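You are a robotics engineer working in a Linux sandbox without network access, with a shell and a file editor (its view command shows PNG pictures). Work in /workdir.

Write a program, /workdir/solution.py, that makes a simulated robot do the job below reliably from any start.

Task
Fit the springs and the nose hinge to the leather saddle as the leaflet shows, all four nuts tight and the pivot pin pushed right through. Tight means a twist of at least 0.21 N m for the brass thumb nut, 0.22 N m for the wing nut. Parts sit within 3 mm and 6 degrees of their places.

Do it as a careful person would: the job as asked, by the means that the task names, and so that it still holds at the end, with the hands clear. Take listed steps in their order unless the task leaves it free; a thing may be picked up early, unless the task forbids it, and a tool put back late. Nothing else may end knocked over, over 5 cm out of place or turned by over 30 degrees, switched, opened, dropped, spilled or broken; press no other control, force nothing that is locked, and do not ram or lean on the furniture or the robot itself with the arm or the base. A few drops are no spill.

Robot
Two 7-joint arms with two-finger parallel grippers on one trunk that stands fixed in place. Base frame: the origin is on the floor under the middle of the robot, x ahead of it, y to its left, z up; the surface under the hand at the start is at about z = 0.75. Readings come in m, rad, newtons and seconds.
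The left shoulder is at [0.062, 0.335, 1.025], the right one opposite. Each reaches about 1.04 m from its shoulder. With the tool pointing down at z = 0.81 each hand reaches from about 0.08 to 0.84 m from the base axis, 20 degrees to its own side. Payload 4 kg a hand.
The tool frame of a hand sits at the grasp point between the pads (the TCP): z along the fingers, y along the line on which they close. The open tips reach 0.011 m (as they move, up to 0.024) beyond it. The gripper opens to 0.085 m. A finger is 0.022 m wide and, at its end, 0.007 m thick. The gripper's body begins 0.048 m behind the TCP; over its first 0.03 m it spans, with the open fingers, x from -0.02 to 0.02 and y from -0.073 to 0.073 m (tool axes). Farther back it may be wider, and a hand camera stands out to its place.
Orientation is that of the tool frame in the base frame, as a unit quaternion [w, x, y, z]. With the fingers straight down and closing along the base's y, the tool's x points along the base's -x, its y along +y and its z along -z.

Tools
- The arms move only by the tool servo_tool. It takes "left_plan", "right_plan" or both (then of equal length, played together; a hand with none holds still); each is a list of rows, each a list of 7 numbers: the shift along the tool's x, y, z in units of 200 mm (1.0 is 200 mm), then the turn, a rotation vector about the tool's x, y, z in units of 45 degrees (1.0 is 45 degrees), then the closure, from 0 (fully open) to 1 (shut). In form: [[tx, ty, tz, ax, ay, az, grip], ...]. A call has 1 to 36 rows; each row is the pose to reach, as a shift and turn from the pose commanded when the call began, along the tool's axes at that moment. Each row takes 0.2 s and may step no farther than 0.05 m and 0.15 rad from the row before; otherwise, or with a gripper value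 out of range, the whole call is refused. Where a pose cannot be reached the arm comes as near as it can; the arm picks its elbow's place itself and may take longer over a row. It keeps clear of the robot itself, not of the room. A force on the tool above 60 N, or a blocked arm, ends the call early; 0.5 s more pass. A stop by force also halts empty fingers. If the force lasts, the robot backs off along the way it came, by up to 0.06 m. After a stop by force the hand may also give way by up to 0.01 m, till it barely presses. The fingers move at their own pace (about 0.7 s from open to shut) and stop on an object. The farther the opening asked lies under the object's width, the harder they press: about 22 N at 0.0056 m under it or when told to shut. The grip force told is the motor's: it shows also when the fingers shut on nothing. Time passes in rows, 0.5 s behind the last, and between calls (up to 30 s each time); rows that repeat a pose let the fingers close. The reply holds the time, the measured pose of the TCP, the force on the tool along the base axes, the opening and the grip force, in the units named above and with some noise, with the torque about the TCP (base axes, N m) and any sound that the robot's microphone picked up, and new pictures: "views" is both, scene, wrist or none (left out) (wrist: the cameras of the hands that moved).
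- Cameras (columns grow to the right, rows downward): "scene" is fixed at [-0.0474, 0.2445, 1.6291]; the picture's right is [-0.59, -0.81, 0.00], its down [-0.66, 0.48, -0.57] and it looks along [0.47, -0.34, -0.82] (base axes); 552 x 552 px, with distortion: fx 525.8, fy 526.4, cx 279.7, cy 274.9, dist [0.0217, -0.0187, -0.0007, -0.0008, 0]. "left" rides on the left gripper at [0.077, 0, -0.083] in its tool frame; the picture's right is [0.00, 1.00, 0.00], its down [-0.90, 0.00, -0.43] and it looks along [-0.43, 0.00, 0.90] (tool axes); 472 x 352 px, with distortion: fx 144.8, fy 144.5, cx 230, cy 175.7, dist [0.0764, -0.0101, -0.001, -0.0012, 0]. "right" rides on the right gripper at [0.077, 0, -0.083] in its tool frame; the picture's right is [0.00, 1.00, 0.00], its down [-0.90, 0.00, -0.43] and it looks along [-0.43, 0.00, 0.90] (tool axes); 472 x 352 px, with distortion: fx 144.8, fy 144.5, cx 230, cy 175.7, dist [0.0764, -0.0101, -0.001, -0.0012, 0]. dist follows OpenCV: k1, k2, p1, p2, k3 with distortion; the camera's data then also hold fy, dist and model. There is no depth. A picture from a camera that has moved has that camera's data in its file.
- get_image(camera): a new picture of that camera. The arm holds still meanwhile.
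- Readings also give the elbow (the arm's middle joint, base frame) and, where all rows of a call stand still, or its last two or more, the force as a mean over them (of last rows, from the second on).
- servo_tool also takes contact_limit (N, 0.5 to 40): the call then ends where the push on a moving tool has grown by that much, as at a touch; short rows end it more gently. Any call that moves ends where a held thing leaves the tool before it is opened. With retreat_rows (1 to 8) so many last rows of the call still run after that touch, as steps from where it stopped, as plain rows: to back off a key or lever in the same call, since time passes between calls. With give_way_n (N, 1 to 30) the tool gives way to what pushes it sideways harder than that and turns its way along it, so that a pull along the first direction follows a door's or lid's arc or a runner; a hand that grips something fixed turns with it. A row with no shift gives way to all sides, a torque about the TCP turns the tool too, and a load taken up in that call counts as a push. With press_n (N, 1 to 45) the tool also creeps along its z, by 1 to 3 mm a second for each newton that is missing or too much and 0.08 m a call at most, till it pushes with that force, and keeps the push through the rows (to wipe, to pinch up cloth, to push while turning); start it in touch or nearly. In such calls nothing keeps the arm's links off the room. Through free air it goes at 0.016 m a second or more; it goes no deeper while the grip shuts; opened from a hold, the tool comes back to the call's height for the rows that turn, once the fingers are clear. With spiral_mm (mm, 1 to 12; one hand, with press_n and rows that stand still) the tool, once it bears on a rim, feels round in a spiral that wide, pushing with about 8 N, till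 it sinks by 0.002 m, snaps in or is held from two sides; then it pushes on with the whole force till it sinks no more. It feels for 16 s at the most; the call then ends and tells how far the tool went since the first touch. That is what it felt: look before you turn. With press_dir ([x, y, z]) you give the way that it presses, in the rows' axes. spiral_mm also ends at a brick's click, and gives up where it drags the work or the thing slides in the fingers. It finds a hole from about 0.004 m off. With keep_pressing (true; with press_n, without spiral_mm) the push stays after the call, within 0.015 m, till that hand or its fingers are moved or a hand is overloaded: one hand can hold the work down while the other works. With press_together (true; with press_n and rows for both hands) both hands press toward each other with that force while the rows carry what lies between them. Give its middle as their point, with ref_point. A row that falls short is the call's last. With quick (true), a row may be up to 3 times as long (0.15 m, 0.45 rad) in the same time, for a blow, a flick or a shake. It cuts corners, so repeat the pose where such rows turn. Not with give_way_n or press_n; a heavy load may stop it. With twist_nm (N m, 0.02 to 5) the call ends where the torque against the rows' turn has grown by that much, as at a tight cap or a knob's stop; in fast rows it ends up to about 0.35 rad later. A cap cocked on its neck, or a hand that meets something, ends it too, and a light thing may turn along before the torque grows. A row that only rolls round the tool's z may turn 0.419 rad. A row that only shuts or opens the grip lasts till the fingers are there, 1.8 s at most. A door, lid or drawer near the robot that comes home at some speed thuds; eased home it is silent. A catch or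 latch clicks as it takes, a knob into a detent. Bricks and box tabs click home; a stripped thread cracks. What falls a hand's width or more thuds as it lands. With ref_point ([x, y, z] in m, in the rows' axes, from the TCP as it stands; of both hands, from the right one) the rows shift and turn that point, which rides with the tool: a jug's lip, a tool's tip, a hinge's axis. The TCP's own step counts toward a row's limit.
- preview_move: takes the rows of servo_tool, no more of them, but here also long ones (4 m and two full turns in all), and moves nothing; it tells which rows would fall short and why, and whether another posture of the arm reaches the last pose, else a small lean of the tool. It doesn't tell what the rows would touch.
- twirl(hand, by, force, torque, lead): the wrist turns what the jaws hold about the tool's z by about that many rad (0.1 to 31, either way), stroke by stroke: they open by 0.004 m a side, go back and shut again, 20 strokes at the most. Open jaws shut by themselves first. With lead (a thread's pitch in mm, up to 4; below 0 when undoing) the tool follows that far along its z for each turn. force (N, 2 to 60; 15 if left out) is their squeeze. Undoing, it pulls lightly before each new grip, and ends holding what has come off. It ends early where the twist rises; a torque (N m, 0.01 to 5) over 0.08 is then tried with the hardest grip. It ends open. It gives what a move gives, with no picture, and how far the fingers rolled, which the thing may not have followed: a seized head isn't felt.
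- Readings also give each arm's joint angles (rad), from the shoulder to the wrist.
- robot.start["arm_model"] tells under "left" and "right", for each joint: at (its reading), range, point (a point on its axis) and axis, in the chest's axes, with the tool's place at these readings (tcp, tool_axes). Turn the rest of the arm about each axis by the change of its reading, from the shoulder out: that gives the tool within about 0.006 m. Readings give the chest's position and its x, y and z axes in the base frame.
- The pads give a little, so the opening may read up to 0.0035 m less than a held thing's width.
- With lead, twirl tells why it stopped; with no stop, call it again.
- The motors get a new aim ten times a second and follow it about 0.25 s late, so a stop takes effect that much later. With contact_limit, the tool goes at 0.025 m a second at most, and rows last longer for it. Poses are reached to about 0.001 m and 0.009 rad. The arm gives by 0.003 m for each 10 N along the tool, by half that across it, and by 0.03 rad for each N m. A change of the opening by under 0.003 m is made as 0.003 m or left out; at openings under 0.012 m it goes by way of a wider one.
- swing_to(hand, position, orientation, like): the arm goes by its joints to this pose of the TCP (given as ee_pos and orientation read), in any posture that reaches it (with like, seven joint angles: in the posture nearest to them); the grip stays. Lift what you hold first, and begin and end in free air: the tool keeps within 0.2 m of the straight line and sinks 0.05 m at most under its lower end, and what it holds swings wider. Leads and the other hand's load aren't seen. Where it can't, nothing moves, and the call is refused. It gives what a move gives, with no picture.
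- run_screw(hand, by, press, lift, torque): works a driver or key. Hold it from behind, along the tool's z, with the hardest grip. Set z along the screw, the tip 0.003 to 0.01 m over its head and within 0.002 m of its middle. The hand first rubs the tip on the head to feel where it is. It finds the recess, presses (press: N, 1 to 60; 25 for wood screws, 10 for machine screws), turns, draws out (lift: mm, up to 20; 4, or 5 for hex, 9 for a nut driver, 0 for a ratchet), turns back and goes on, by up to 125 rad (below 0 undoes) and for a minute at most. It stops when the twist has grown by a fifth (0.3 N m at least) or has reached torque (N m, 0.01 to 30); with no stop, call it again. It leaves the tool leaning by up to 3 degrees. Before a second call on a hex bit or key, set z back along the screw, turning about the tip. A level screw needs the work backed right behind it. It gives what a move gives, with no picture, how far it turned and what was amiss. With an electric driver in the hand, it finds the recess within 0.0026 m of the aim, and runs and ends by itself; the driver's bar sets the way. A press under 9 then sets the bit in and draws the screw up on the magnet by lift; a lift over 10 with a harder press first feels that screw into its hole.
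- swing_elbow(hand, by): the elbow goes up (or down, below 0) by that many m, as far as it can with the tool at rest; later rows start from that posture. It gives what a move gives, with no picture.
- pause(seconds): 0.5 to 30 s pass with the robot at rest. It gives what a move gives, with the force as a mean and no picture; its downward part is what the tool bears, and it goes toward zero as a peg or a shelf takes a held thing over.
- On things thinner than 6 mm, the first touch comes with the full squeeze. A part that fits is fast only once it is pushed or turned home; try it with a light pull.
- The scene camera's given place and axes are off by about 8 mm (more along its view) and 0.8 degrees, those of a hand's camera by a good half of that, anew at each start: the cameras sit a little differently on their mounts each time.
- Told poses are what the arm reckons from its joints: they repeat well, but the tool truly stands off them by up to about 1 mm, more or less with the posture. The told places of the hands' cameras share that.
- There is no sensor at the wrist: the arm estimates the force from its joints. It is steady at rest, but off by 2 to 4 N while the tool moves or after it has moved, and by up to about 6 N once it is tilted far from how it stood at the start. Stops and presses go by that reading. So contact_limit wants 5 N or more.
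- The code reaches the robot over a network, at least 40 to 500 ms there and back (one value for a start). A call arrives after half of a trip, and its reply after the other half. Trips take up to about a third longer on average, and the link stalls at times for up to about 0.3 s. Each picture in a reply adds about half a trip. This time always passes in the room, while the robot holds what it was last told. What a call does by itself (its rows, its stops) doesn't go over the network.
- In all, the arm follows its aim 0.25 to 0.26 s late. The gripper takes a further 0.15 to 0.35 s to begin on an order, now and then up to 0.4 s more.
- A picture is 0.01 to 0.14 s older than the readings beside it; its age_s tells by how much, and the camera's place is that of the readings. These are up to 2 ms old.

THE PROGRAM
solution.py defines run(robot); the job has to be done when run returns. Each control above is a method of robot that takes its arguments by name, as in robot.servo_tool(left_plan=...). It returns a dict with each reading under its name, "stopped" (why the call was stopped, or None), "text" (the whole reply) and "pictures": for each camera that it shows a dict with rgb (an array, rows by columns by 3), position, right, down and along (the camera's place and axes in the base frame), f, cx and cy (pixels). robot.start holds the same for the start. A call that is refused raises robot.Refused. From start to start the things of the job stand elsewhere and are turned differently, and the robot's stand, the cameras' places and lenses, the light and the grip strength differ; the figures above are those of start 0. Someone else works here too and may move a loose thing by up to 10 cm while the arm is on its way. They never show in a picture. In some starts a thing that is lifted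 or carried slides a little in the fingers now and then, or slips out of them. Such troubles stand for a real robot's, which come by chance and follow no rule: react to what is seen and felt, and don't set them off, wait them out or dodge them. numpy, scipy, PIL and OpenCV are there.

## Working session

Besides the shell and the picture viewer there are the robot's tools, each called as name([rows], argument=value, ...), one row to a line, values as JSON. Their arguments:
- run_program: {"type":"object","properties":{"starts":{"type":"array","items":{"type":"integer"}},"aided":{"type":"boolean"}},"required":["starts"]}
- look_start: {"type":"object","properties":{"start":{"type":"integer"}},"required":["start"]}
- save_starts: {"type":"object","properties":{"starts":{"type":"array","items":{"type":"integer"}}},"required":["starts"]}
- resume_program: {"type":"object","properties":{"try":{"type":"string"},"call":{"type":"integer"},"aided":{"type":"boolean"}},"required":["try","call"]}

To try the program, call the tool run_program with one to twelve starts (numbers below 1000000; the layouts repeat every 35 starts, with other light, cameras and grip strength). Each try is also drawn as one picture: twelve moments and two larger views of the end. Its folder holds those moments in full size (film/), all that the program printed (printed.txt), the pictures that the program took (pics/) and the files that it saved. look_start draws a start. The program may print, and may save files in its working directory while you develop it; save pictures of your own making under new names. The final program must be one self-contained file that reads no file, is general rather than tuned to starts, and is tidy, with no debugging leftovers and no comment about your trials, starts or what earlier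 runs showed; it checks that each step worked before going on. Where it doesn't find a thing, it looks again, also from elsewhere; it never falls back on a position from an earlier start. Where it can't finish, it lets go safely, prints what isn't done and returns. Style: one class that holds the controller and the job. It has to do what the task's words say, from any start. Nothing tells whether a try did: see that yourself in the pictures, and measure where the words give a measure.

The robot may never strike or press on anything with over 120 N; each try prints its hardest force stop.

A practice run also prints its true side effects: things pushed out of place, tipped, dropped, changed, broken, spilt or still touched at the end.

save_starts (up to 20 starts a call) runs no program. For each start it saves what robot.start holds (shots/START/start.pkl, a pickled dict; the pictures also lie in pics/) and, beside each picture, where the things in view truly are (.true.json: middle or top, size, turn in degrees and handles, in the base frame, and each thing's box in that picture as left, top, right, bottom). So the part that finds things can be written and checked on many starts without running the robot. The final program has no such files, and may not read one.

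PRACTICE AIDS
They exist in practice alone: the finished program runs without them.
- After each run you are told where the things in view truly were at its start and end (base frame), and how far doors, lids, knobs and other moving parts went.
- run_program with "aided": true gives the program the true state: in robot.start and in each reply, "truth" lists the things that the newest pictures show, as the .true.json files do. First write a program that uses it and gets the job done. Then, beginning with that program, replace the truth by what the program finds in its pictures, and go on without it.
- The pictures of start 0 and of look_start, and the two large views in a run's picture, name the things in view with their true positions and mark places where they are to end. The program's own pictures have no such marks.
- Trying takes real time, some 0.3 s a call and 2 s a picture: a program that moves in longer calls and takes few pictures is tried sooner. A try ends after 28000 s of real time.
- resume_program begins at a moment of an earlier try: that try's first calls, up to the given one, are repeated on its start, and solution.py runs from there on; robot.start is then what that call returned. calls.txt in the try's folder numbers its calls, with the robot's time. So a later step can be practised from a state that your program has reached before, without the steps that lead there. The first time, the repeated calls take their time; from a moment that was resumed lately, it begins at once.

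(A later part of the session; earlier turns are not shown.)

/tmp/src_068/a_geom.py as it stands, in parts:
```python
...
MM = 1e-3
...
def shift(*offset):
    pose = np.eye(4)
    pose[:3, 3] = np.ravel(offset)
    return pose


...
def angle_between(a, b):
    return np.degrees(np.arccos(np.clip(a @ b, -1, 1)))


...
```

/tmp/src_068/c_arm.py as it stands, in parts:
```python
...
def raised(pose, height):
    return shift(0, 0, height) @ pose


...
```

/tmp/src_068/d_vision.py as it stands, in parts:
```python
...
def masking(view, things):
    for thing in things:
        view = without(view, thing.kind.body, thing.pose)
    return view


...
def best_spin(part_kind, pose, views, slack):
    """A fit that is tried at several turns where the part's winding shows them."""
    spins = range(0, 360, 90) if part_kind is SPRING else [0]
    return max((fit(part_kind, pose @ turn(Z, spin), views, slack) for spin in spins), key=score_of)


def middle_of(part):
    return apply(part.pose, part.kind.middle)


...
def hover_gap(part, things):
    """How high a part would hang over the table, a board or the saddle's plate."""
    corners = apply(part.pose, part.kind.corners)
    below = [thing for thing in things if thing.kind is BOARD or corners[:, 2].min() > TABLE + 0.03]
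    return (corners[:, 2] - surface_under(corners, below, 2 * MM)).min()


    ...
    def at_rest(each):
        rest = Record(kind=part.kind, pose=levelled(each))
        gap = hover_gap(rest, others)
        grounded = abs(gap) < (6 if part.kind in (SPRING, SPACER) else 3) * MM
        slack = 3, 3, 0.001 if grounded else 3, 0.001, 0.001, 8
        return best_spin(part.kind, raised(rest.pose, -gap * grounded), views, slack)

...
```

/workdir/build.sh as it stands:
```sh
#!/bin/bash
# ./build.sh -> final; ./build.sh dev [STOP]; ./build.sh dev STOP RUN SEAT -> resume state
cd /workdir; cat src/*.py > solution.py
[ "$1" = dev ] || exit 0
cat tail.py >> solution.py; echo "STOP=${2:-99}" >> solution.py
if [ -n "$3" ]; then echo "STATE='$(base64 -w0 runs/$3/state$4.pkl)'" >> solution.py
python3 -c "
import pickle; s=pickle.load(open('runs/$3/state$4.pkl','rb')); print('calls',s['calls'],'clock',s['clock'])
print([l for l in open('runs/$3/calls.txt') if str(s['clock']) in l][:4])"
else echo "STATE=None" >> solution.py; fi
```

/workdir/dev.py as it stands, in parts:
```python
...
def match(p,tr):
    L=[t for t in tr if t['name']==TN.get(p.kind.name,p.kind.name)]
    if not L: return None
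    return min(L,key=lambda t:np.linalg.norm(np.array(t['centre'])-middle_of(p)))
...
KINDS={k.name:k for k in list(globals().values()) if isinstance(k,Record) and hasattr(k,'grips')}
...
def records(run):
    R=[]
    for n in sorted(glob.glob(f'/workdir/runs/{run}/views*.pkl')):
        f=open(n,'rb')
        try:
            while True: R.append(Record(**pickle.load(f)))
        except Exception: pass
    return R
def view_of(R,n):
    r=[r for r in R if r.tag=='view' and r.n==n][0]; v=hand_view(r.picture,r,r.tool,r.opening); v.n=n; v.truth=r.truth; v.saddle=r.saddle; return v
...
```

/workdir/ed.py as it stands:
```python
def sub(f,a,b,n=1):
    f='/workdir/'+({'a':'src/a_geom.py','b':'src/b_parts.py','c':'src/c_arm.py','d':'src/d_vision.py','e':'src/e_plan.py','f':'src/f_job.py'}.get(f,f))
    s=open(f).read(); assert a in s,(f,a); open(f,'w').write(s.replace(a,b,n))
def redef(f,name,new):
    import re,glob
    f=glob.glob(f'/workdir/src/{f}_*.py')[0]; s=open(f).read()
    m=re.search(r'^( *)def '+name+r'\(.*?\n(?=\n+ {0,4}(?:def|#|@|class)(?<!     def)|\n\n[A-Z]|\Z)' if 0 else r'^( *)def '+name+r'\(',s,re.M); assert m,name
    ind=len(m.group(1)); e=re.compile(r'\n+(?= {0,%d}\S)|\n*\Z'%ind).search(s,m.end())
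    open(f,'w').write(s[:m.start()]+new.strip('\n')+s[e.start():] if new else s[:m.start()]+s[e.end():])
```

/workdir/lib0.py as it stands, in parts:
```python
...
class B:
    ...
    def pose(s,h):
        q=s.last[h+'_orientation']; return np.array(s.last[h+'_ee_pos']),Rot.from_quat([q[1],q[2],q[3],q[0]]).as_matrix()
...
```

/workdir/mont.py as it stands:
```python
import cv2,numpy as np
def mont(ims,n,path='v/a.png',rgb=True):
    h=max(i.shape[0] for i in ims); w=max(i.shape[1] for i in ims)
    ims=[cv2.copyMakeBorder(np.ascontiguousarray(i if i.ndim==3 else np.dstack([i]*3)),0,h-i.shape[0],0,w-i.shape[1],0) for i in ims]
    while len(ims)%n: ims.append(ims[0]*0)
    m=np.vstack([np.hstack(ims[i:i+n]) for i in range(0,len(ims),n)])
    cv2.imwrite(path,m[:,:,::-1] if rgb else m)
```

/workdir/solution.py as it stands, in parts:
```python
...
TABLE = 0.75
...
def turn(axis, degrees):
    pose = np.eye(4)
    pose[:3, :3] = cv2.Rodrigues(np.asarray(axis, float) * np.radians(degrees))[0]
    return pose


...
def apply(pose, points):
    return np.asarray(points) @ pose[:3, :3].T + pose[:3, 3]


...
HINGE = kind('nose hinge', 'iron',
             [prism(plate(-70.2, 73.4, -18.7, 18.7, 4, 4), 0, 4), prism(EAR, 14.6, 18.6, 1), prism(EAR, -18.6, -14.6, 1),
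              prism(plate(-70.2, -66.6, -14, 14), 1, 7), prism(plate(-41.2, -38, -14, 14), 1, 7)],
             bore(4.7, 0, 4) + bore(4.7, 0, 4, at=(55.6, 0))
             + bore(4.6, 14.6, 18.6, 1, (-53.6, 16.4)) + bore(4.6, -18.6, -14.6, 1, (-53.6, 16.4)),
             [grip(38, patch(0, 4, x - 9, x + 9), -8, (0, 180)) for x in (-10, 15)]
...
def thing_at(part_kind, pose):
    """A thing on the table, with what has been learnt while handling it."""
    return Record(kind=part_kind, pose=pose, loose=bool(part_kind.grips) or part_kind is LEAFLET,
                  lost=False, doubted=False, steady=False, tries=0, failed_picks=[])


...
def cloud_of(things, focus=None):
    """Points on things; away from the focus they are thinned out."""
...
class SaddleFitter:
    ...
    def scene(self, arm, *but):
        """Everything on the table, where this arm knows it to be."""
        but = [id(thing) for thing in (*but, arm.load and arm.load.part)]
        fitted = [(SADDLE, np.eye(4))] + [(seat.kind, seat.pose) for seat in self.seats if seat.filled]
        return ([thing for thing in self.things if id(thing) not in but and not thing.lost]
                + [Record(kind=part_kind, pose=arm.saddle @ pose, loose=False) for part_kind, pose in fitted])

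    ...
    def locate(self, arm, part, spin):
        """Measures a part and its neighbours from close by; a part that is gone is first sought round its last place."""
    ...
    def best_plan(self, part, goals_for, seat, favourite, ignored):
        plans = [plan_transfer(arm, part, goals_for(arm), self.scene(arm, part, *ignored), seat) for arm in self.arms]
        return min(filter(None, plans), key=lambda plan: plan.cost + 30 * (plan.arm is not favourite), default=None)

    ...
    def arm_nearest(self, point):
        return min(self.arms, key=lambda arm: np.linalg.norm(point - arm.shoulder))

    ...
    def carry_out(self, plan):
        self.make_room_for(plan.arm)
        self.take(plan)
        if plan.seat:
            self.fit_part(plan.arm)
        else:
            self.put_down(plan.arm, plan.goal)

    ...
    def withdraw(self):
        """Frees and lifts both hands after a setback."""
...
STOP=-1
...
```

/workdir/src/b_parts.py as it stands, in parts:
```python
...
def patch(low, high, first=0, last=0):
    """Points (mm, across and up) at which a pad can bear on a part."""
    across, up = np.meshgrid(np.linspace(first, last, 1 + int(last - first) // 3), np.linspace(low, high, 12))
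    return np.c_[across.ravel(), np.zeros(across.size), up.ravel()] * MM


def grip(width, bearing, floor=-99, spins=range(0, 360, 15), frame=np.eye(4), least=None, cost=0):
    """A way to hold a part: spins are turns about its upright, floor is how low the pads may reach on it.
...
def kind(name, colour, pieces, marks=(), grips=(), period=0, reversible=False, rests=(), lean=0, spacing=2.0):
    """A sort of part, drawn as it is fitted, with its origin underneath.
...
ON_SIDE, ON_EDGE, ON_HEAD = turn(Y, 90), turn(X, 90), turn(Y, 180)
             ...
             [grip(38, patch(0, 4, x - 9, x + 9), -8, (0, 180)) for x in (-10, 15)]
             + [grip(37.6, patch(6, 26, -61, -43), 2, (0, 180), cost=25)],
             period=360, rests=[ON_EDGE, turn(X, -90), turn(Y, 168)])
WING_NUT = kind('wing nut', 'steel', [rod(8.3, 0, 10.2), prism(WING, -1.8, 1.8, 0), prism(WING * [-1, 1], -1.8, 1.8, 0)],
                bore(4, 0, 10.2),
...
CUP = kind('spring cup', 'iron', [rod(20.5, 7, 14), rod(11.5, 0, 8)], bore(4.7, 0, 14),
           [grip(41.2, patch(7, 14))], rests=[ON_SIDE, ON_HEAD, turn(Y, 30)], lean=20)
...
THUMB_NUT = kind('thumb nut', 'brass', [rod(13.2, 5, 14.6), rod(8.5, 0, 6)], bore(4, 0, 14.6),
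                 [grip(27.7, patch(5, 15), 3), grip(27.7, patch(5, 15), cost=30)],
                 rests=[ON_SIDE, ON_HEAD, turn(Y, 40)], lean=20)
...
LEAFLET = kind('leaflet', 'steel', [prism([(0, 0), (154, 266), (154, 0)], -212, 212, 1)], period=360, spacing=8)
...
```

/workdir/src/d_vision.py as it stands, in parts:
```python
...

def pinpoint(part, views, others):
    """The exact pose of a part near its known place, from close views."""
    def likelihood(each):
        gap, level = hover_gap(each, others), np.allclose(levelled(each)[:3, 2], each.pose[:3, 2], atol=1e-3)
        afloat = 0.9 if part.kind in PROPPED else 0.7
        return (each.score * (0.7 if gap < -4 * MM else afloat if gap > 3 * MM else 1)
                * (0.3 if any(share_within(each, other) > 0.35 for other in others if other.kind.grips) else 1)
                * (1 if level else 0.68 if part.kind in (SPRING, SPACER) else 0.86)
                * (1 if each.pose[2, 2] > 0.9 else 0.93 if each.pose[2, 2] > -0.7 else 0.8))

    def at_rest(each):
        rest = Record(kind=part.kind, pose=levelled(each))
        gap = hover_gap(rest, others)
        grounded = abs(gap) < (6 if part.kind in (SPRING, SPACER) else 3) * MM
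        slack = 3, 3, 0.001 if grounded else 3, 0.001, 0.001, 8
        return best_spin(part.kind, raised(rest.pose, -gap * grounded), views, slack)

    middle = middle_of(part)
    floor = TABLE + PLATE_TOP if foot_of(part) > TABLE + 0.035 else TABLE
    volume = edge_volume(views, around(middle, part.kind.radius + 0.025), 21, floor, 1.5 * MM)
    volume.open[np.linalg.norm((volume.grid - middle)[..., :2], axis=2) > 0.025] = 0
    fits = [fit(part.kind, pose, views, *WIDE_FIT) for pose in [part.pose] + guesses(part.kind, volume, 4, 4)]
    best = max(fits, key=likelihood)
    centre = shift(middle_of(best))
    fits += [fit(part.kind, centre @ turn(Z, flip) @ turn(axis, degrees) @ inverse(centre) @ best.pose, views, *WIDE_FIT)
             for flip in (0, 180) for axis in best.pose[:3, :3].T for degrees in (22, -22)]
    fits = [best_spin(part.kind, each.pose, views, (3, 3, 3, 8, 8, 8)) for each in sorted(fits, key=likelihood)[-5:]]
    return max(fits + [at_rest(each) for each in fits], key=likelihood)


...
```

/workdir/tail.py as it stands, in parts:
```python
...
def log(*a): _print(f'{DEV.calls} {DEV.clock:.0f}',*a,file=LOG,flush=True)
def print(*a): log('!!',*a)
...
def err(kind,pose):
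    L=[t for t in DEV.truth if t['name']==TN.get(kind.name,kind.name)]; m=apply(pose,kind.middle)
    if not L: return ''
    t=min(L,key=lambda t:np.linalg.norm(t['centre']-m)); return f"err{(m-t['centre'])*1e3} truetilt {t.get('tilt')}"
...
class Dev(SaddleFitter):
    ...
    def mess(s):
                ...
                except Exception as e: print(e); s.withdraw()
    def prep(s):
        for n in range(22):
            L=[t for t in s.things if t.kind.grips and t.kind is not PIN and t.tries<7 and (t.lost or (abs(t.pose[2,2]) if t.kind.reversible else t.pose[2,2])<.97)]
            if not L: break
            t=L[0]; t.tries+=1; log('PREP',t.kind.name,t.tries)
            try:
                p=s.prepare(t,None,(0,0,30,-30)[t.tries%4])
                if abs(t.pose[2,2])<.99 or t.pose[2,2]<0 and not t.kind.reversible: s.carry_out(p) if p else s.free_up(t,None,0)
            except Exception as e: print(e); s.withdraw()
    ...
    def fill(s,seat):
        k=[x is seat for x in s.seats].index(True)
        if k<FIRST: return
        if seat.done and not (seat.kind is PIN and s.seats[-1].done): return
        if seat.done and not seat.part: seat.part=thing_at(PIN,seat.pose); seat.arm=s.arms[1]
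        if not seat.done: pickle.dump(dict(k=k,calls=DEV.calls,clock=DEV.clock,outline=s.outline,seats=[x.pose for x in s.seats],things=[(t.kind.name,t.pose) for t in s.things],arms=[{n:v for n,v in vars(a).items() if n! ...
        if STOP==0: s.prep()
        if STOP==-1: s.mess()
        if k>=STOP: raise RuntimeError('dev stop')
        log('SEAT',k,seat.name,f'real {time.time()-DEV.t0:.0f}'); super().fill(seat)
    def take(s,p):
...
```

```bash
cd /workdir && cat > e1.py <<'E'
from ed import *
sub('d','''def pinpoint(part, views, others):
''','''def either_way_up(part, views, others):
    """The better fit of a part that is set on the ground once upright and once upside down."""
    options = [Record(kind=part.kind, pose=shift(middle_of(part)) @ attitude @ shift(-part.kind.middle))
               for attitude in (np.eye(4), ON_HEAD)]
    return max((best_spin(part.kind, raised(each.pose, -hover_gap(each, others)), views, (3, 3, 0.001, 0.001, 0.001, 8))
                for each in options), key=score_of)


def pinpoint(part, views, others):
''')
sub('d','''    """The exact pose of a part near its known place, from close views."""
''','''    """The exact pose of a part near its known place, from close views.

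    Upside down, a cup or a thumb nut looks much like an upright one that is sunk into the ground by its boss.
    """
''')
sub('d','''    return max(fits + [at_rest(each) for each in fits], key=likelihood)
''','''    best = max(fits + [at_rest(each) for each in fits], key=likelihood)
    sunk = part.kind in (CUP, THUMB_NUT) and best.pose[2, 2] > 0.9 and -8.5 * MM < hover_gap(best, others) < -2 * MM
    return either_way_up(best, views, others) if sunk else best
''')
E
python3 e1.py; cat > /tmp/p3.py <<'E'
exec(open('/workdir/dev.py').read())
for run in sys.argv[1:]:
    R=records(run); n=ok=0
    for r in R:
        if r.tag=='pinpoint' and r.kind=='thumb nut' and r.score>.2:
            vs=[view_of(R,k) for k in r.pics]; others=[Record(kind=KINDS[k],pose=T,loose=l) for k,T,l in r.others]
            look=[o for o in others if o.kind.grips or o.kind is LEAFLET]
            f=pinpoint(Record(kind=THUMB_NUT,pose=r.guess),[masking(v,look) for v in vs],others); t=match(f,vs[-1].truth)
            good=abs(angle_between(f.pose[:3,2],Z)-t['tilt'])<8 and np.linalg.norm(middle_of(f)-t['centre'])<.003; n+=1; ok+=good
            if not good or abs(f.pose[2,2]-r.pose[2,2])>.1: print(run,r.pics[-1],'old %.0f new %.0f true'%(angle_between(r.pose[:3,2],Z),angle_between(f.pose[:3,2],Z)),t['tilt'],(middle_of(f)-t['centre'])*1e3,'%.2f'%f.score)
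    print(run,ok,'/',n,flush=True)
E
(python3 /tmp/p3.py 070_start50{0,1,2} > /tmp/p3a.txt 2>&1 &); python3 /tmp/p3.py 070_start50{3,4,5}; cat /tmp/p3a.txt; awk 'length>128{print FILENAME": "FNR}' src/*.py
```

```text
070_start503 8 / 8
070_start504 32 old 0 new 180 true 180 [ 1.12 -1.12  0.3 ] 0.44
070_start504 48 old 0 new 180 true 180 [ 1.01 -1.26  0.3 ] 0.44
070_start504 51 old 12 new 180 true 180 [ 0.76 -0.48  0.3 ] 0.46
070_start504 12 / 12
070_start505 36 old 0 new 180 true 180 [ 1.28 -0.53  0.3 ] 0.48
070_start505 11 / 11
070_start500 6 / 6
070_start501 8 / 8
070_start502 33 old 0 new 180 true 180 [0.62 0.4  0.3 ] 0.50
070_start502 4 / 4
```

```bash
cd /workdir && cp -r src /tmp/src_071; cat > e1.py <<'E'
from ed import *
sub('b',"""             + [grip(37.6, patch(6, 26, -61, -43), 2, (0, 180), cost=25)],
""","""             + [grip(37.6, patch(6, 26, -61, -43), 2, (0, 180), cost=25)]
             + [grip(25.6, patch(10, 25, -2, 2), 8, (90, 270), shift(-53.6 * MM, y * MM, 0), cost=80) for y in (-16.6, 16.6)],
""")
E
python3 e1.py; (python3 /tmp/fz.py 060_start238 "[4]" 280 7 30 > /tmp/fz_h2.txt 2>&1 &); python3 /tmp/fz.py 060_start243 "[4]" 280 6 30 > /tmp/fz_h1.txt 2>&1; sleep 20; cat /tmp/fz_h1.txt /tmp/fz_h2.txt | sort -k5,5n; grep -h "plan nose hinge" runs/0[56]*/log.txt | sed 's/.*cost //' | sort -n | tail -8; for f in $(grep -l "hinge slipped\|bar slipped" runs/0[4-6]*/log.txt); do echo $f; grep -A8 "hinge slipped\|bar slipped" $f | grep pinpoint | cut -c1-140; done
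```

```text
10 nose hinge tilt 0 [ 749. -305.] right seat w38 tilt 0/0 side 0 c10 sp14 0.1s
13 nose hinge tilt 0 [675. -40.] right seat w38 tilt 0/0 side 0 c23 sp14 0.8s
21 nose hinge tilt 0 [ 331. -220.] right seat w38 tilt 0/0 side 0 c14 sp14 0.5s
27 nose hinge tilt 0 [676. -18.] right seat w26 tilt 0/0 side 0 c71 sp14 0.8s
3 nose hinge tilt 0 [764. 298.] left seat w38 tilt 0/0 side 0 c13 sp14 0.2s
4 nose hinge tilt 0 [684. 307.] left seat w38 tilt 0/0 side 0 c10 sp14 0.1s
8 nose hinge tilt 0 [ 717. -301.] right seat w38 tilt 0/0 side 0 c10 sp14 0.1s
n 30 bad 0 none 17
n 30 bad 0 none 20
1 nose hinge tilt 90 [ 504. -206.] None 2.8s
11 nose hinge tilt 90 [ 338. -125.] None 1.4s
11 nose hinge tilt 90 [ 759. -258.] None 1.4s
12 nose hinge tilt 90 [666. 418.] None 1.2s
12 nose hinge tilt 90 [696. -74.] None 1.3s
13 nose hinge tilt 90 [575. 425.] left seat w26 tilt 60/30 side -0 c104 sp14 0.1s
14 nose hinge tilt 90 [ 727. -315.] None 1.4s
14 nose hinge tilt 90 [480. 120.] left seat w26 tilt 60/30 side -0 c103 sp14 0.1s
15 nose hinge tilt 90 [ 542. -226.] None 1.5s
15 nose hinge tilt 90 [564. 433.] left seat w26 tilt 60/30 side -0 c98 sp14 0.1s
16 nose hinge tilt 90 [ 384. -215.] right seat w26 tilt 60/30 side -0 c98 sp14 0.1s
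16 nose hinge tilt 90 [457. 107.] None 1.3s
17 nose hinge tilt 90 [ 703. -224.] right seat w26 tilt 60/30 side -0 c101 sp14 0.1s
17 nose hinge tilt 90 [385.  33.] right seat w26 tilt 60/30 side -0 c98 sp14 0.1s
18 nose hinge tilt 90 [ 660. -196.] None 1.6s
18 nose hinge tilt 90 [385.  23.] left seat w26 tilt 60/30 side -0 c101 sp14 0.1s
19 nose hinge tilt 90 [ 476. -230.] None 1.3s
2 nose hinge tilt 90 [ 336. -127.] left seat w26 tilt 60/30 side -0 c129 sp14 0.3s
2 nose hinge tilt 90 [700.  14.] None 1.4s
22 nose hinge tilt 90 [ 330. -170.] right seat w26 tilt 70/20 side -0 c173 sp14 0.7s
22 nose hinge tilt 90 [ 714. -312.] None 1.3s
23 nose hinge tilt 90 [ 343. -151.] right seat w26 tilt 60/30 side -0 c98 sp14 0.1s
24 nose hinge tilt 90 [ 722. -357.] None 1.3s
25 nose hinge tilt 90 [ 711. -243.] right seat w26 tilt 60/30 side -0 c102 sp14 0.1s
26 nose hinge tilt 90 [ 693. -184.] None 1.3s
28 nose hinge tilt 90 [ 627. -170.] None 1.3s
3 nose hinge tilt 90 [ 649. -261.] None 1.2s
30 nose hinge tilt 90 [ 321. -159.] right seat w26 tilt 60/30 side -0 c139 sp14 0.3s
30 nose hinge tilt 90 [702.  74.] left seat w26 tilt 60/30 side -0 c138 sp14 0.3s
4 nose hinge tilt 90 [ 346. -265.] right seat w26 tilt 60/30 side -0 c111 sp14 0.2s
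5 nose hinge tilt 90 [ 552. -244.] None 1.2s
5 nose hinge tilt 90 [730. 332.] left seat w26 tilt 60/30 side -0 c98 sp14 0.1s
6 nose hinge tilt 90 [ 662. -185.] right seat w26 tilt 60/30 side -0 c102 sp14 0.1s
7 nose hinge tilt 90 [702. -55.] None 1.7s
7 nose hinge tilt 90 [720. 318.] None 1.5s
8 nose hinge tilt 90 [707. 271.] None 1.6s
1 nose hinge tilt 168 [ 720. -313.] None 3.0s
10 nose hinge tilt 168 [ 733. -309.] None 1.3s
19 nose hinge tilt 168 [ 744. -257.] None 1.3s
20 nose hinge tilt 168 [ 409. -209.] None 1.3s
20 nose hinge tilt 168 [672. 369.] None 1.3s
21 nose hinge tilt 168 [686. 353.] None 1.5s
23 nose hinge tilt 168 [ 356. -122.] None 1.2s
24 nose hinge tilt 168 [ 399. -131.] None 1.3s
25 nose hinge tilt 168 [ 491. -232.] None 1.3s
26 nose hinge tilt 168 [ 337. -108.] None 1.3s
27 nose hinge tilt 168 [ 396. -201.] None 1.3s
28 nose hinge tilt 168 [326.  65.] None 1.3s
29 nose hinge tilt 168 [ 683. -159.] None 1.4s
29 nose hinge tilt 168 [ 717. -267.] None 1.3s
6 nose hinge tilt 168 [ 319. -180.] None 1.3s
9 nose hinge tilt 168 [ 669. -201.] None 1.3s
9 nose hinge tilt 168 [ 690. -284.] None 1.3s
-6 spare 14 fall 0 w38
-4 spare 14 fall 0 w38
-4 spare 14 fall 0 w38
-3 spare 14 fall 0 w38
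-3 spare 14 fall 0 w38
-1 spare 14 fall 0 w38
15 spare 14 fall 0 w38
17 spare 14 fall 0 w38
runs/046_start26/log.txt
204 462   pinpoint nose hinge 0.55 [ 589.9 -435.   782.7] tilt 0 roll 0 err[-1.1 -1.   0.7] truetilt 0 pic 51
runs/046_start28/log.txt
194 423   pinpoint nose hinge 0.57 [ 452.2 -327.7  782.8] tilt 0 roll -0 err[-1.8 -0.7  0.8] truetilt 0 pic 48
runs/060_start226/log.txt
200 460   pinpoint nose hinge 0.61 [ 487.1 -435.   782.8] tilt 0 roll -0 err[1.1 0.  0.8] truetilt 0 pic 48
runs/060_start242/log.txt
761 1626   pinpoint cross bar 0.52 [ 545.9 -489.5  765.7] tilt 0 roll -0 err[-0.1 -0.5 -0.3] truetilt 0 pic 128
```

```bash
cd /workdir && cat > e1.py <<'E'
s=open('/workdir/tail.py').read()
s=s.replace("    def prep(s):\n","""    def edge(s,seat):
        t=next(t for t in s.things if t.kind is HINGE); rng=np.random.default_rng(1)
        for n in range(4):
            try:
                arm=s.arm_nearest(middle_of(t)); s.locate(arm,t,0)
                if abs(t.pose[2,2])<.2: break
                others=s.scene(arm,t); tree=cKDTree(cloud_of(others)[:,:2]); goals=[]
                for i in range(6000):
                    xy=rng.uniform(s.outline.min(0),s.outline.max(0)); q=shift(*xy,TABLE)@turn(Z,rng.uniform(0,360))@turn(X,rng.choice([90,-90]))
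                    q=raised(q,TABLE-apply(q,HINGE.corners)[:,2].min()); P=cloud_of([thing_at(HINGE,q)])[1::5,:2]
                    if len(goals)<60 and P[:,0].min()>s.outline[:,0].min()+.04 and cv2.pointPolygonTest(s.outline,tuple(xy),True)>.02 and tree.query(P)[0].min()>.015: goals.append((0,q))
                p=s.best_plan(t,lambda a: goals,None,arm,()); log('MESS',len(goals),bool(p))
                if p: s.carry_out(p)
            except Exception as e: print(e); s.withdraw()
        log('MESSED',t.pose[2,2],err(HINGE,t.pose)); t.pose,t.lost,t.failed_picks=shift(*middle_of(t)[:2]+.02,TABLE),True,[]
    def prep(s):
""")
s=s.replace("        if STOP==-1: s.mess()\n","        if STOP==-1: s.mess()\n        if EDGE and k==4: s.edge(seat)\n").replace("FIRST=0\n","FIRST=0; EDGE=1\n")
open('/workdir/tail.py','w').write(s)
E
python3 e1.py && ./build.sh dev 5 && python3 -c "import ast;ast.parse(open('solution.py').read())"
```

```text
(no output)
```

run_program(starts=[506,507,508,509,510,511], aided=true)

```text
start 506: the program ran to its end; ended at 625 s after 258 calls; force stops 0; side effects: none; picture: runs/071_start506/film.png
truly, at the start (base frame, m): coil spring middle [0.575, 0.105, 0.794], turned -90.0 degrees; spring cup middle [0.673, -0.005, 0.757], turned 116.0 degrees; thick leather washer middle [0.44, 0.17, 0.77], turned -90.0 degrees; coil spring middle [0.724, 0.149, 0.784], turned -24.0 degrees; spring cup middle [0.673, 0.223, 0.757], turned 149.0 degrees; thick leather washer middle [0.44, 0.105, 0.77], turned -90.0 degrees; spring cross bar middle [0.516, -0.507, 0.784], turned -12.0 degrees; thick leather washer middle [0.375, 0.17, 0.77], turned -90.0 degrees; hinge spacer middle [0.305, 0.202, 0.755], turned 65.0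 degrees; thick leather washer middle [0.375, 0.105, 0.77], turned -90.0 degrees; hinge spacer middle [0.351, 0.259, 0.765], turned 171.0 degrees; nose hinge middle [0.486, -0.434, 0.782], turned -102.0 degrees; pivot block middle [0.415, -0.327, 0.787], turned -122.0 degrees; pivot pin middle [0.629, -0.41, 0.78], turned -102.0 degrees; brass thumb nut middle [0.575, 0.247, 0.767], turned -90.0 degrees; brass thumb nut middle [0.507, 0.247, 0.767], turned -90.0 degrees
truly, at the end (base frame, m): coil spring middle [0.575, 0.105, 0.794], turned -90.0 degrees; spring cup middle [0.673, -0.005, 0.757], turned 116.0 degrees; thick leather washer middle [0.44, 0.17, 0.77], turned -90.0 degrees; coil spring middle [0.724, 0.149, 0.784], turned -24.0 degrees; spring cup middle [0.673, 0.223, 0.757], turned 149.0 degrees; thick leather washer middle [0.477, -0.121, 0.799], turned -157.0 degrees; spring cross bar middle [0.516, -0.507, 0.784], turned -12.0 degrees; thick leather washer middle [0.375, 0.17, 0.77], turned -90.0 degrees; hinge spacer middle [0.477, -0.12, 0.807], turned 67.0 degrees; thick leather washer middle [0.421, -0.12, 0.799], turned 150.0 degrees; hinge spacer middle [0.421, -0.12, 0.807], turned 139.0 degrees; nose hinge middle [0.421, -0.121, 0.827], turned -90.0 degrees; pivot block middle [0.415, -0.327, 0.787], turned -122.0 degrees; pivot pin middle [0.629, -0.41, 0.78], turned -102.0 degrees; brass thumb nut middle [0.575, 0.247, 0.767], turned -90.0 degrees; brass thumb nut middle [0.507, 0.247, 0.767], turned -90.0 degrees

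start 507: the program ran to its end; ended at 594 s after 246 calls; force stops 0; side effects: none; picture: runs/071_start507/film.png
truly, at the start (base frame, m): coil spring middle [0.772, 0.176, 0.784], turned -174.0 degrees; spring cup middle [0.62, 0.285, 0.767], turned 9.0 degrees; thick leather washer middle [0.54, 0.32, 0.77], turned -90.0 degrees; coil spring middle [0.746, 0.303, 0.784], turned 46.0 degrees; spring cup middle [0.854, 0.433, 0.757], turned -29.0 degrees; thick leather washer middle [0.54, 0.255, 0.77], turned -90.0 degrees; spring cross bar middle [0.729, -0.37, 0.779], turned -7.0 degrees; thick leather washer middle [0.475, 0.32, 0.77], turned -90.0 degrees; hinge spacer middle [0.64, 0.192, 0.755], turned -13.0 degrees; thick leather washer middle [0.475, 0.255, 0.77], turned -90.0 degrees; hinge spacer middle [0.406, 0.306, 0.755], turned -168.0 degrees; nose hinge middle [0.584, -0.287, 0.782], turned -96.0 degrees; pivot block middle [0.622, -0.133, 0.777], turned -84.0 degrees; pivot pin middle [0.724, -0.247, 0.78], turned -96.0 degrees; brass thumb nut middle [0.675, 0.397, 0.767], turned -90.0 degrees; brass thumb nut middle [0.607, 0.397, 0.767], turned -90.0 degrees
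truly, at the end (base frame, m): coil spring middle [0.772, 0.176, 0.784], turned -174.0 degrees; spring cup middle [0.62, 0.285, 0.767], turned 9.0 degrees; thick leather washer middle [0.54, 0.32, 0.77], turned -90.0 degrees; coil spring middle [0.746, 0.303, 0.784], turned 46.0 degrees; spring cup middle [0.854, 0.433, 0.757], turned -29.0 degrees; thick leather washer middle [0.577, 0.029, 0.799], turned -113.0 degrees; spring cross bar middle [0.729, -0.37, 0.779], turned -7.0 degrees; thick leather washer middle [0.475, 0.32, 0.77], turned -90.0 degrees; hinge spacer middle [0.577, 0.03, 0.807], turned -10.0 degrees; thick leather washer middle [0.521, 0.03, 0.799], turned -39.0 degrees; hinge spacer middle [0.521, 0.03, 0.807], turned -155.0 degrees; nose hinge middle [0.521, 0.03, 0.827], turned -90.0 degrees; pivot block middle [0.622, -0.133, 0.777], turned -84.0 degrees; pivot pin middle [0.724, -0.247, 0.78], turned -96.0 degrees; brass thumb nut middle [0.675, 0.397, 0.767], turned -90.0 degrees; brass thumb nut middle [0.607, 0.397, 0.767], turned -90.0 degrees

start 508: the program ran to its end; ended at 572 s after 281 calls; force stops 0; side effects: none; picture: runs/071_start508/film.png
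truly, at the start (base frame, m): coil spring middle [0.646, 0.027, 0.794], turned -44.0 degrees; spring cup middle [0.468, 0.204, 0.767], turned 35.0 degrees; thick leather washer middle [0.49, 0.12, 0.77], turned -90.0 degrees; coil spring middle [0.745, 0.171, 0.784], turned -9.0 degrees; spring cup middle [0.687, 0.269, 0.757], turned -138.0 degrees; thick leather washer middle [0.49, 0.055, 0.77], turned -90.0 degrees; spring cross bar middle [0.707, -0.424, 0.766], turned -100.0 degrees; thick leather washer middle [0.425, 0.12, 0.77], turned -90.0 degrees; hinge spacer middle [0.47, -0.007, 0.755], turned 166.0 degrees; thick leather washer middle [0.425, 0.055, 0.77], turned -90.0 degrees; hinge spacer middle [0.688, 0.095, 0.755], turned 113.0 degrees; nose hinge middle [0.47, -0.513, 0.782], turned -85.0 degrees; pivot block middle [0.394, -0.344, 0.762], turned 169.0 degrees; pivot pin middle [0.599, -0.447, 0.78], turned -85.0 degrees; brass thumb nut middle [0.625, 0.197, 0.767], turned -90.0 degrees; brass thumb nut middle [0.557, 0.197, 0.767], turned -90.0 degrees
truly, at the end (base frame, m): coil spring middle [0.646, 0.027, 0.794], turned -44.0 degrees; spring cup middle [0.468, 0.204, 0.767], turned 35.0 degrees; thick leather washer middle [0.49, 0.12, 0.77], turned -90.0 degrees; coil spring middle [0.745, 0.171, 0.784], turned -9.0 degrees; spring cup middle [0.687, 0.269, 0.757], turned -138.0 degrees; thick leather washer middle [0.528, -0.17, 0.799], turned -80.0 degrees; spring cross bar middle [0.707, -0.424, 0.766], turned -100.0 degrees; thick leather washer middle [0.425, 0.12, 0.77], turned -90.0 degrees; thick leather washer middle [0.471, -0.17, 0.799], turned -130.0 degrees; hinge spacer middle [0.471, -0.17, 0.807], turned 141.0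 degrees; nose hinge middle [0.471, -0.169, 0.828], turned -91.0 degrees; pivot block middle [0.394, -0.344, 0.762], turned 169.0 degrees; pivot pin middle [0.599, -0.447, 0.78], turned -85.0 degrees; brass thumb nut middle [0.625, 0.197, 0.767], turned -90.0 degrees; brass thumb nut middle [0.557, 0.197, 0.767], turned -90.0 degrees; wing nut middle [0.398, -0.438, 0.771], turned -85.0 degrees

start 509: the program ran to its end; ended at 582 s after 278 calls; force stops 0; side effects: none; picture: runs/071_start509/film.png
truly, at the start (base frame, m): coil spring middle [0.743, 0.076, 0.784], turned 103.0 degrees; spring cup middle [0.374, 0.227, 0.757], turned 128.0 degrees; thick leather washer middle [0.54, 0.17, 0.77], turned -90.0 degrees; coil spring middle [0.786, 0.181, 0.784], turned -75.0 degrees; spring cup middle [0.677, 0.187, 0.767], turned -117.0 degrees; thick leather washer middle [0.54, 0.105, 0.77], turned -90.0 degrees; spring cross bar middle [0.68, -0.492, 0.784], turned -172.0 degrees; thick leather washer middle [0.475, 0.17, 0.77], turned -90.0 degrees; hinge spacer middle [0.711, 0.347, 0.755], turned -127.0 degrees; thick leather washer middle [0.475, 0.105, 0.77], turned -90.0 degrees; hinge spacer middle [0.436, 0.141, 0.765], turned 80.0 degrees; nose hinge middle [0.516, -0.441, 0.78], turned -173.0 degrees; pivot block middle [0.612, -0.588, 0.777], turned 66.0 degrees; pivot pin middle [0.693, -0.353, 0.78], turned -81.0 degrees; brass thumb nut middle [0.675, 0.247, 0.767], turned -90.0 degrees; brass thumb nut middle [0.566, 0.244, 0.767], turned 128.0 degrees
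truly, at the end (base frame, m): coil spring middle [0.743, 0.076, 0.784], turned 103.0 degrees; spring cup middle [0.374, 0.227, 0.757], turned 128.0 degrees; thick leather washer middle [0.54, 0.17, 0.77], turned -90.0 degrees; coil spring middle [0.786, 0.181, 0.784], turned -75.0 degrees; spring cup middle [0.677, 0.187, 0.767], turned -117.0 degrees; thick leather washer middle [0.577, -0.12, 0.799], turned -76.0 degrees; spring cross bar middle [0.68, -0.492, 0.784], turned -172.0 degrees; thick leather washer middle [0.475, 0.17, 0.77], turned -90.0 degrees; hinge spacer middle [0.522, -0.12, 0.807], turned -141.0 degrees; thick leather washer middle [0.521, -0.12, 0.799], turned 62.0 degrees; hinge spacer middle [0.577, -0.121, 0.807], turned 158.0 degrees; nose hinge middle [0.521, -0.12, 0.827], turned -90.0 degrees; pivot block middle [0.612, -0.588, 0.777], turned 66.0 degrees; pivot pin middle [0.693, -0.353, 0.78], turned -81.0 degrees; brass thumb nut middle [0.675, 0.247, 0.767], turned -90.0 degrees; brass thumb nut middle [0.566, 0.244, 0.767], turned 128.0 degrees

start 510: the program ran to its end; ended at 754 s after 319 calls; force stops 0; side effects: none; picture: runs/071_start510/film.png
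truly, at the start (base frame, m): coil spring middle [0.698, 0.088, 0.794], turned 54.0 degrees; spring cup middle [0.525, 0.32, 0.757], turned -7.0 degrees; thick leather washer middle [0.54, 0.17, 0.77], turned -90.0 degrees; coil spring middle [0.68, 0.194, 0.794], turned 53.0 degrees; spring cup middle [0.798, 0.022, 0.757], turned -101.0 degrees; thick leather washer middle [0.54, 0.105, 0.77], turned -90.0 degrees; spring cross bar middle [0.673, -0.551, 0.776], turned -148.0 degrees; thick leather washer middle [0.475, 0.17, 0.77], turned -90.0 degrees; hinge spacer middle [0.746, 0.159, 0.755], turned 1.0 degrees; thick leather washer middle [0.475, 0.105, 0.77], turned -90.0 degrees; hinge spacer middle [0.444, 0.041, 0.755], turned 138.0 degrees; nose hinge middle [0.509, -0.473, 0.782], turned -85.0 degrees; pivot block middle [0.544, -0.523, 0.787], turned 137.0 degrees; pivot pin middle [0.639, -0.408, 0.78], turned -85.0 degrees; brass thumb nut middle [0.675, 0.247, 0.767], turned -90.0 degrees; brass thumb nut middle [0.607, 0.247, 0.767], turned -90.0 degrees
truly, at the end (base frame, m): coil spring middle [0.698, 0.088, 0.794], turned 54.0 degrees; spring cup middle [0.525, 0.32, 0.757], turned -7.0 degrees; thick leather washer middle [0.54, 0.17, 0.77], turned -90.0 degrees; coil spring middle [0.68, 0.194, 0.794], turned 53.0 degrees; spring cup middle [0.798, 0.022, 0.757], turned -101.0 degrees; thick leather washer middle [0.577, -0.12, 0.799], turned -81.0 degrees; spring cross bar middle [0.673, -0.551, 0.776], turned -148.0 degrees; hinge spacer middle [0.521, -0.121, 0.807], turned 13.0 degrees; thick leather washer middle [0.521, -0.121, 0.799], turned -142.0 degrees; hinge spacer middle [0.576, -0.12, 0.807], turned 136.0 degrees; nose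 hinge middle [0.521, -0.12, 0.827], turned -91.0 degrees; pivot block middle [0.544, -0.523, 0.787], turned 137.0 degrees; pivot pin middle [0.639, -0.408, 0.78], turned -85.0 degrees; brass thumb nut middle [0.675, 0.247, 0.767], turned -90.0 degrees; brass thumb nut middle [0.607, 0.247, 0.767], turned -90.0 degrees; wing nut middle [0.374, -0.394, 0.758], turned -138.0 degrees

start 511: the program ran to its end; ended at 667 s after 277 calls; force stops 0; side effects: none; picture: runs/071_start511/film.png
truly, at the start (base frame, m): coil spring middle [0.651, 0.183, 0.769], turned 90.0 degrees; spring cup middle [0.34, 0.429, 0.757], turned 148.0 degrees; thick leather washer middle [0.44, 0.27, 0.77], turned -90.0 degrees; coil spring middle [0.61, 0.282, 0.794], turned 169.0 degrees; spring cup middle [0.452, 0.446, 0.757], turned 173.0 degrees; thick leather washer middle [0.44, 0.205, 0.77], turned -90.0 degrees; spring cross bar middle [0.478, -0.444, 0.783], turned -155.0 degrees; thick leather washer middle [0.375, 0.27, 0.77], turned -90.0 degrees; hinge spacer middle [0.485, 0.287, 0.765], turned -117.0 degrees; thick leather washer middle [0.375, 0.205, 0.77], turned -90.0 degrees; hinge spacer middle [0.532, 0.264, 0.765], turned -14.0 degrees; nose hinge middle [0.49, -0.376, 0.782], turned -73.0 degrees; pivot block middle [0.692, -0.108, 0.777], turned -47.0 degrees; pivot pin middle [0.602, -0.284, 0.78], turned -73.0 degrees; brass thumb nut middle [0.575, 0.347, 0.767], turned -90.0 degrees; brass thumb nut middle [0.507, 0.347, 0.767], turned -90.0 degrees
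truly, at the end (base frame, m): coil spring middle [0.651, 0.183, 0.769], turned 90.0 degrees; spring cup middle [0.34, 0.429, 0.757], turned 148.0 degrees; thick leather washer middle [0.44, 0.27, 0.77], turned -90.0 degrees; coil spring middle [0.61, 0.282, 0.794], turned 169.0 degrees; thick leather washer middle [0.477, -0.02, 0.799], turned -104.0 degrees; spring cross bar middle [0.478, -0.444, 0.783], turned -155.0 degrees; thick leather washer middle [0.375, 0.27, 0.77], turned -90.0 degrees; hinge spacer middle [0.421, -0.02, 0.807], turned -105.0 degrees; thick leather washer middle [0.421, -0.02, 0.799], turned -167.0 degrees; hinge spacer middle [0.477, -0.02, 0.807], turned -12.0 degrees; nose hinge middle [0.421, -0.019, 0.828], turned -91.0 degrees; pivot block middle [0.692, -0.108, 0.777], turned -47.0 degrees; pivot pin middle [0.602, -0.284, 0.78], turned -73.0 degrees; brass thumb nut middle [0.575, 0.347, 0.767], turned -90.0 degrees; wing nut middle [0.382, -0.334, 0.768], turned -151.0 degrees; wing nut middle [0.466, -0.3, 0.771], turned -73.0 degrees
```

```bash
cd /workdir; for s in 506 507 508 509 510 511; do echo "== $s"; sed -n '/SEAT 4/,$p' runs/071_start$s/log.txt | grep -E "MESS|pinpoint|!!|stop|plan|inhand|is_seated" | grep -v "Not done\|dev stop" | sed -E 's/ roll -?[0-9]+//; s/ +/ /g' | cut -c1-130; done
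```

```text
== 506
233 565 pinpoint nose hinge 0.40 [ 762.2 -375.6 768.7] tilt 90 err[ 0.2 -1.6 -0.3] truetilt 90 pic 55
233 565 plan nose hinge right seat tilt 60/30 cost 118 spare 14 fall 0 w26
248 604 inhand [ 1.8 0.4 -2. 3.4] pic 57
257 623 fit is_seated 0.47 [-1.4 0. 0.4 0.2 -0.8 -0.1] pic 58
== 507
215 528 pinpoint nose hinge 0.53 [ 841.1 -299.4 768.7] tilt 90 err[ 0.1 -2.4 -0.3] truetilt 90 pic 52
215 528 plan nose hinge right seat tilt 60/30 cost 101 spare 14 fall 0 w26
236 573 inhand [ 2.7 -0.2 1.9 2.5] pic 54
245 591 fit is_seated 0.56 [-2. -0.8 0.5 0.4 -1.7 0.4] pic 55
== 508
233 488 pinpoint nose hinge 0.46 [785.3 123.7 768.7] tilt 90 err[ 1.3 0.7 -0.3] truetilt 90 pic 55
246 512 pinpoint nose hinge 0.45 [784.1 123.8 768.7] tilt 90 err[ 0.1 0.8 -0.3] truetilt 90 pic 58
246 512 plan nose hinge right seat tilt 60/30 cost 105 spare 14 fall 0 w26
261 543 inhand [ 0.4 0.2 -0.9 0.5] pic 60
270 558 fit is_seated 0.20 [-1.7 -0.4 -0.6 -1. -1.4 0.3] pic 61
280 570 fit is_seated 0.49 [-1.5 0.6 -0.3 -0.5 -3.6 -1. ] pic 64
== 509
219 466 pinpoint nose hinge 0.49 [ 829. -422.2 768.7] tilt 90 err[-1. -0.2 -0.3] truetilt 90 pic 52
219 466 plan nose hinge right seat tilt 60/30 cost 118 spare 14 fall 0 w26
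223 479 !! nose hinge on the nose studs: the nose hinge seems to have moved.
236 498 pinpoint nose hinge 0.14 [ 815.6 -441.4 764. ] tilt 0 err[-62.4 48.6 0. ] truetilt 0 pic 56
236 498 !! nose hinge on the nose studs: the nose hinge is no longer where it was.
254 532 pinpoint nose hinge 0.47 [ 877.3 -490.8 764. ] tilt 0 err[-0.7 -0.8 0. ] truetilt 0 pic 62
254 532 plan nose hinge right seat tilt 20/20 cost 27 spare 14 fall 0 w38
268 564 inhand [-0.3 0.6 -0.6 0.8] pic 63
277 580 fit is_seated 0.66 [-1.5 0.2 0.7 0.1 -2.6 -0.2] pic 64
== 510
252 607 pinpoint nose hinge 0.53 [ 530.9 -296.6 768.7] tilt 90 err[ 0.9 -1.6 -0.3] truetilt 90 pic 58
252 607 plan nose hinge right seat tilt 60/30 cost 98 spare 14 fall 0 w26
259 627 !! nose hinge on the nose studs: the nose hinge seems to have moved.
272 652 pinpoint nose hinge 0.07 [ 512.5 -278.3 786.4] tilt 90 err[ 7.5 -33.3 17.4] truetilt 90 pic 62
272 652 !! nose hinge on the nose studs: the nose hinge is no longer where it was.
291 688 pinpoint nose hinge 0.55 [ 506. -246.5 768.7] tilt 90 err[ 1. -1.5 -0.3] truetilt 90 pic 68
291 688 plan nose hinge right seat tilt 60/30 cost 98 spare 14 fall 0 w26
309 732 inhand [-0.2 0.6 0.8 0.3] pic 69
318 751 fit is_seated 0.58 [-2.1 1.1 0.4 -0.4 -1.4 -0.6] pic 70
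== 511
241 587 pinpoint nose hinge 0.46 [ 487.3 -186.8 768.7] tilt 90 err[ 0.3 -1.8 -0.3] truetilt 90 pic 52
241 587 plan nose hinge right seat tilt 60/30 cost 98 spare 14 fall 0 w26
256 629 inhand [1. 1.3 1.7 0.6] pic 54
265 648 fit is_seated 0.20 [-1.7 -0.3 0.1 -0.2 -1.2 -0.1] pic 55
276 664 fit is_seated 0.50 [-2. 0.6 0.3 -0.1 -3.9 -0.8] pic 58
```

```bash
cd /workdir && sed -i 's/EDGE=1/EDGE=0/' tail.py && ./build.sh && python3 -c "import solution" && grep -c "truth\|pickle\|DEV" solution.py; awk 'length>128{print FILENAME": "FNR}' solution.py; python3 -m pyflakes solution.py 2>&1 | head; cp -r src /tmp/src_072
```

```text
0
python3.13: No module named pyflakes
```

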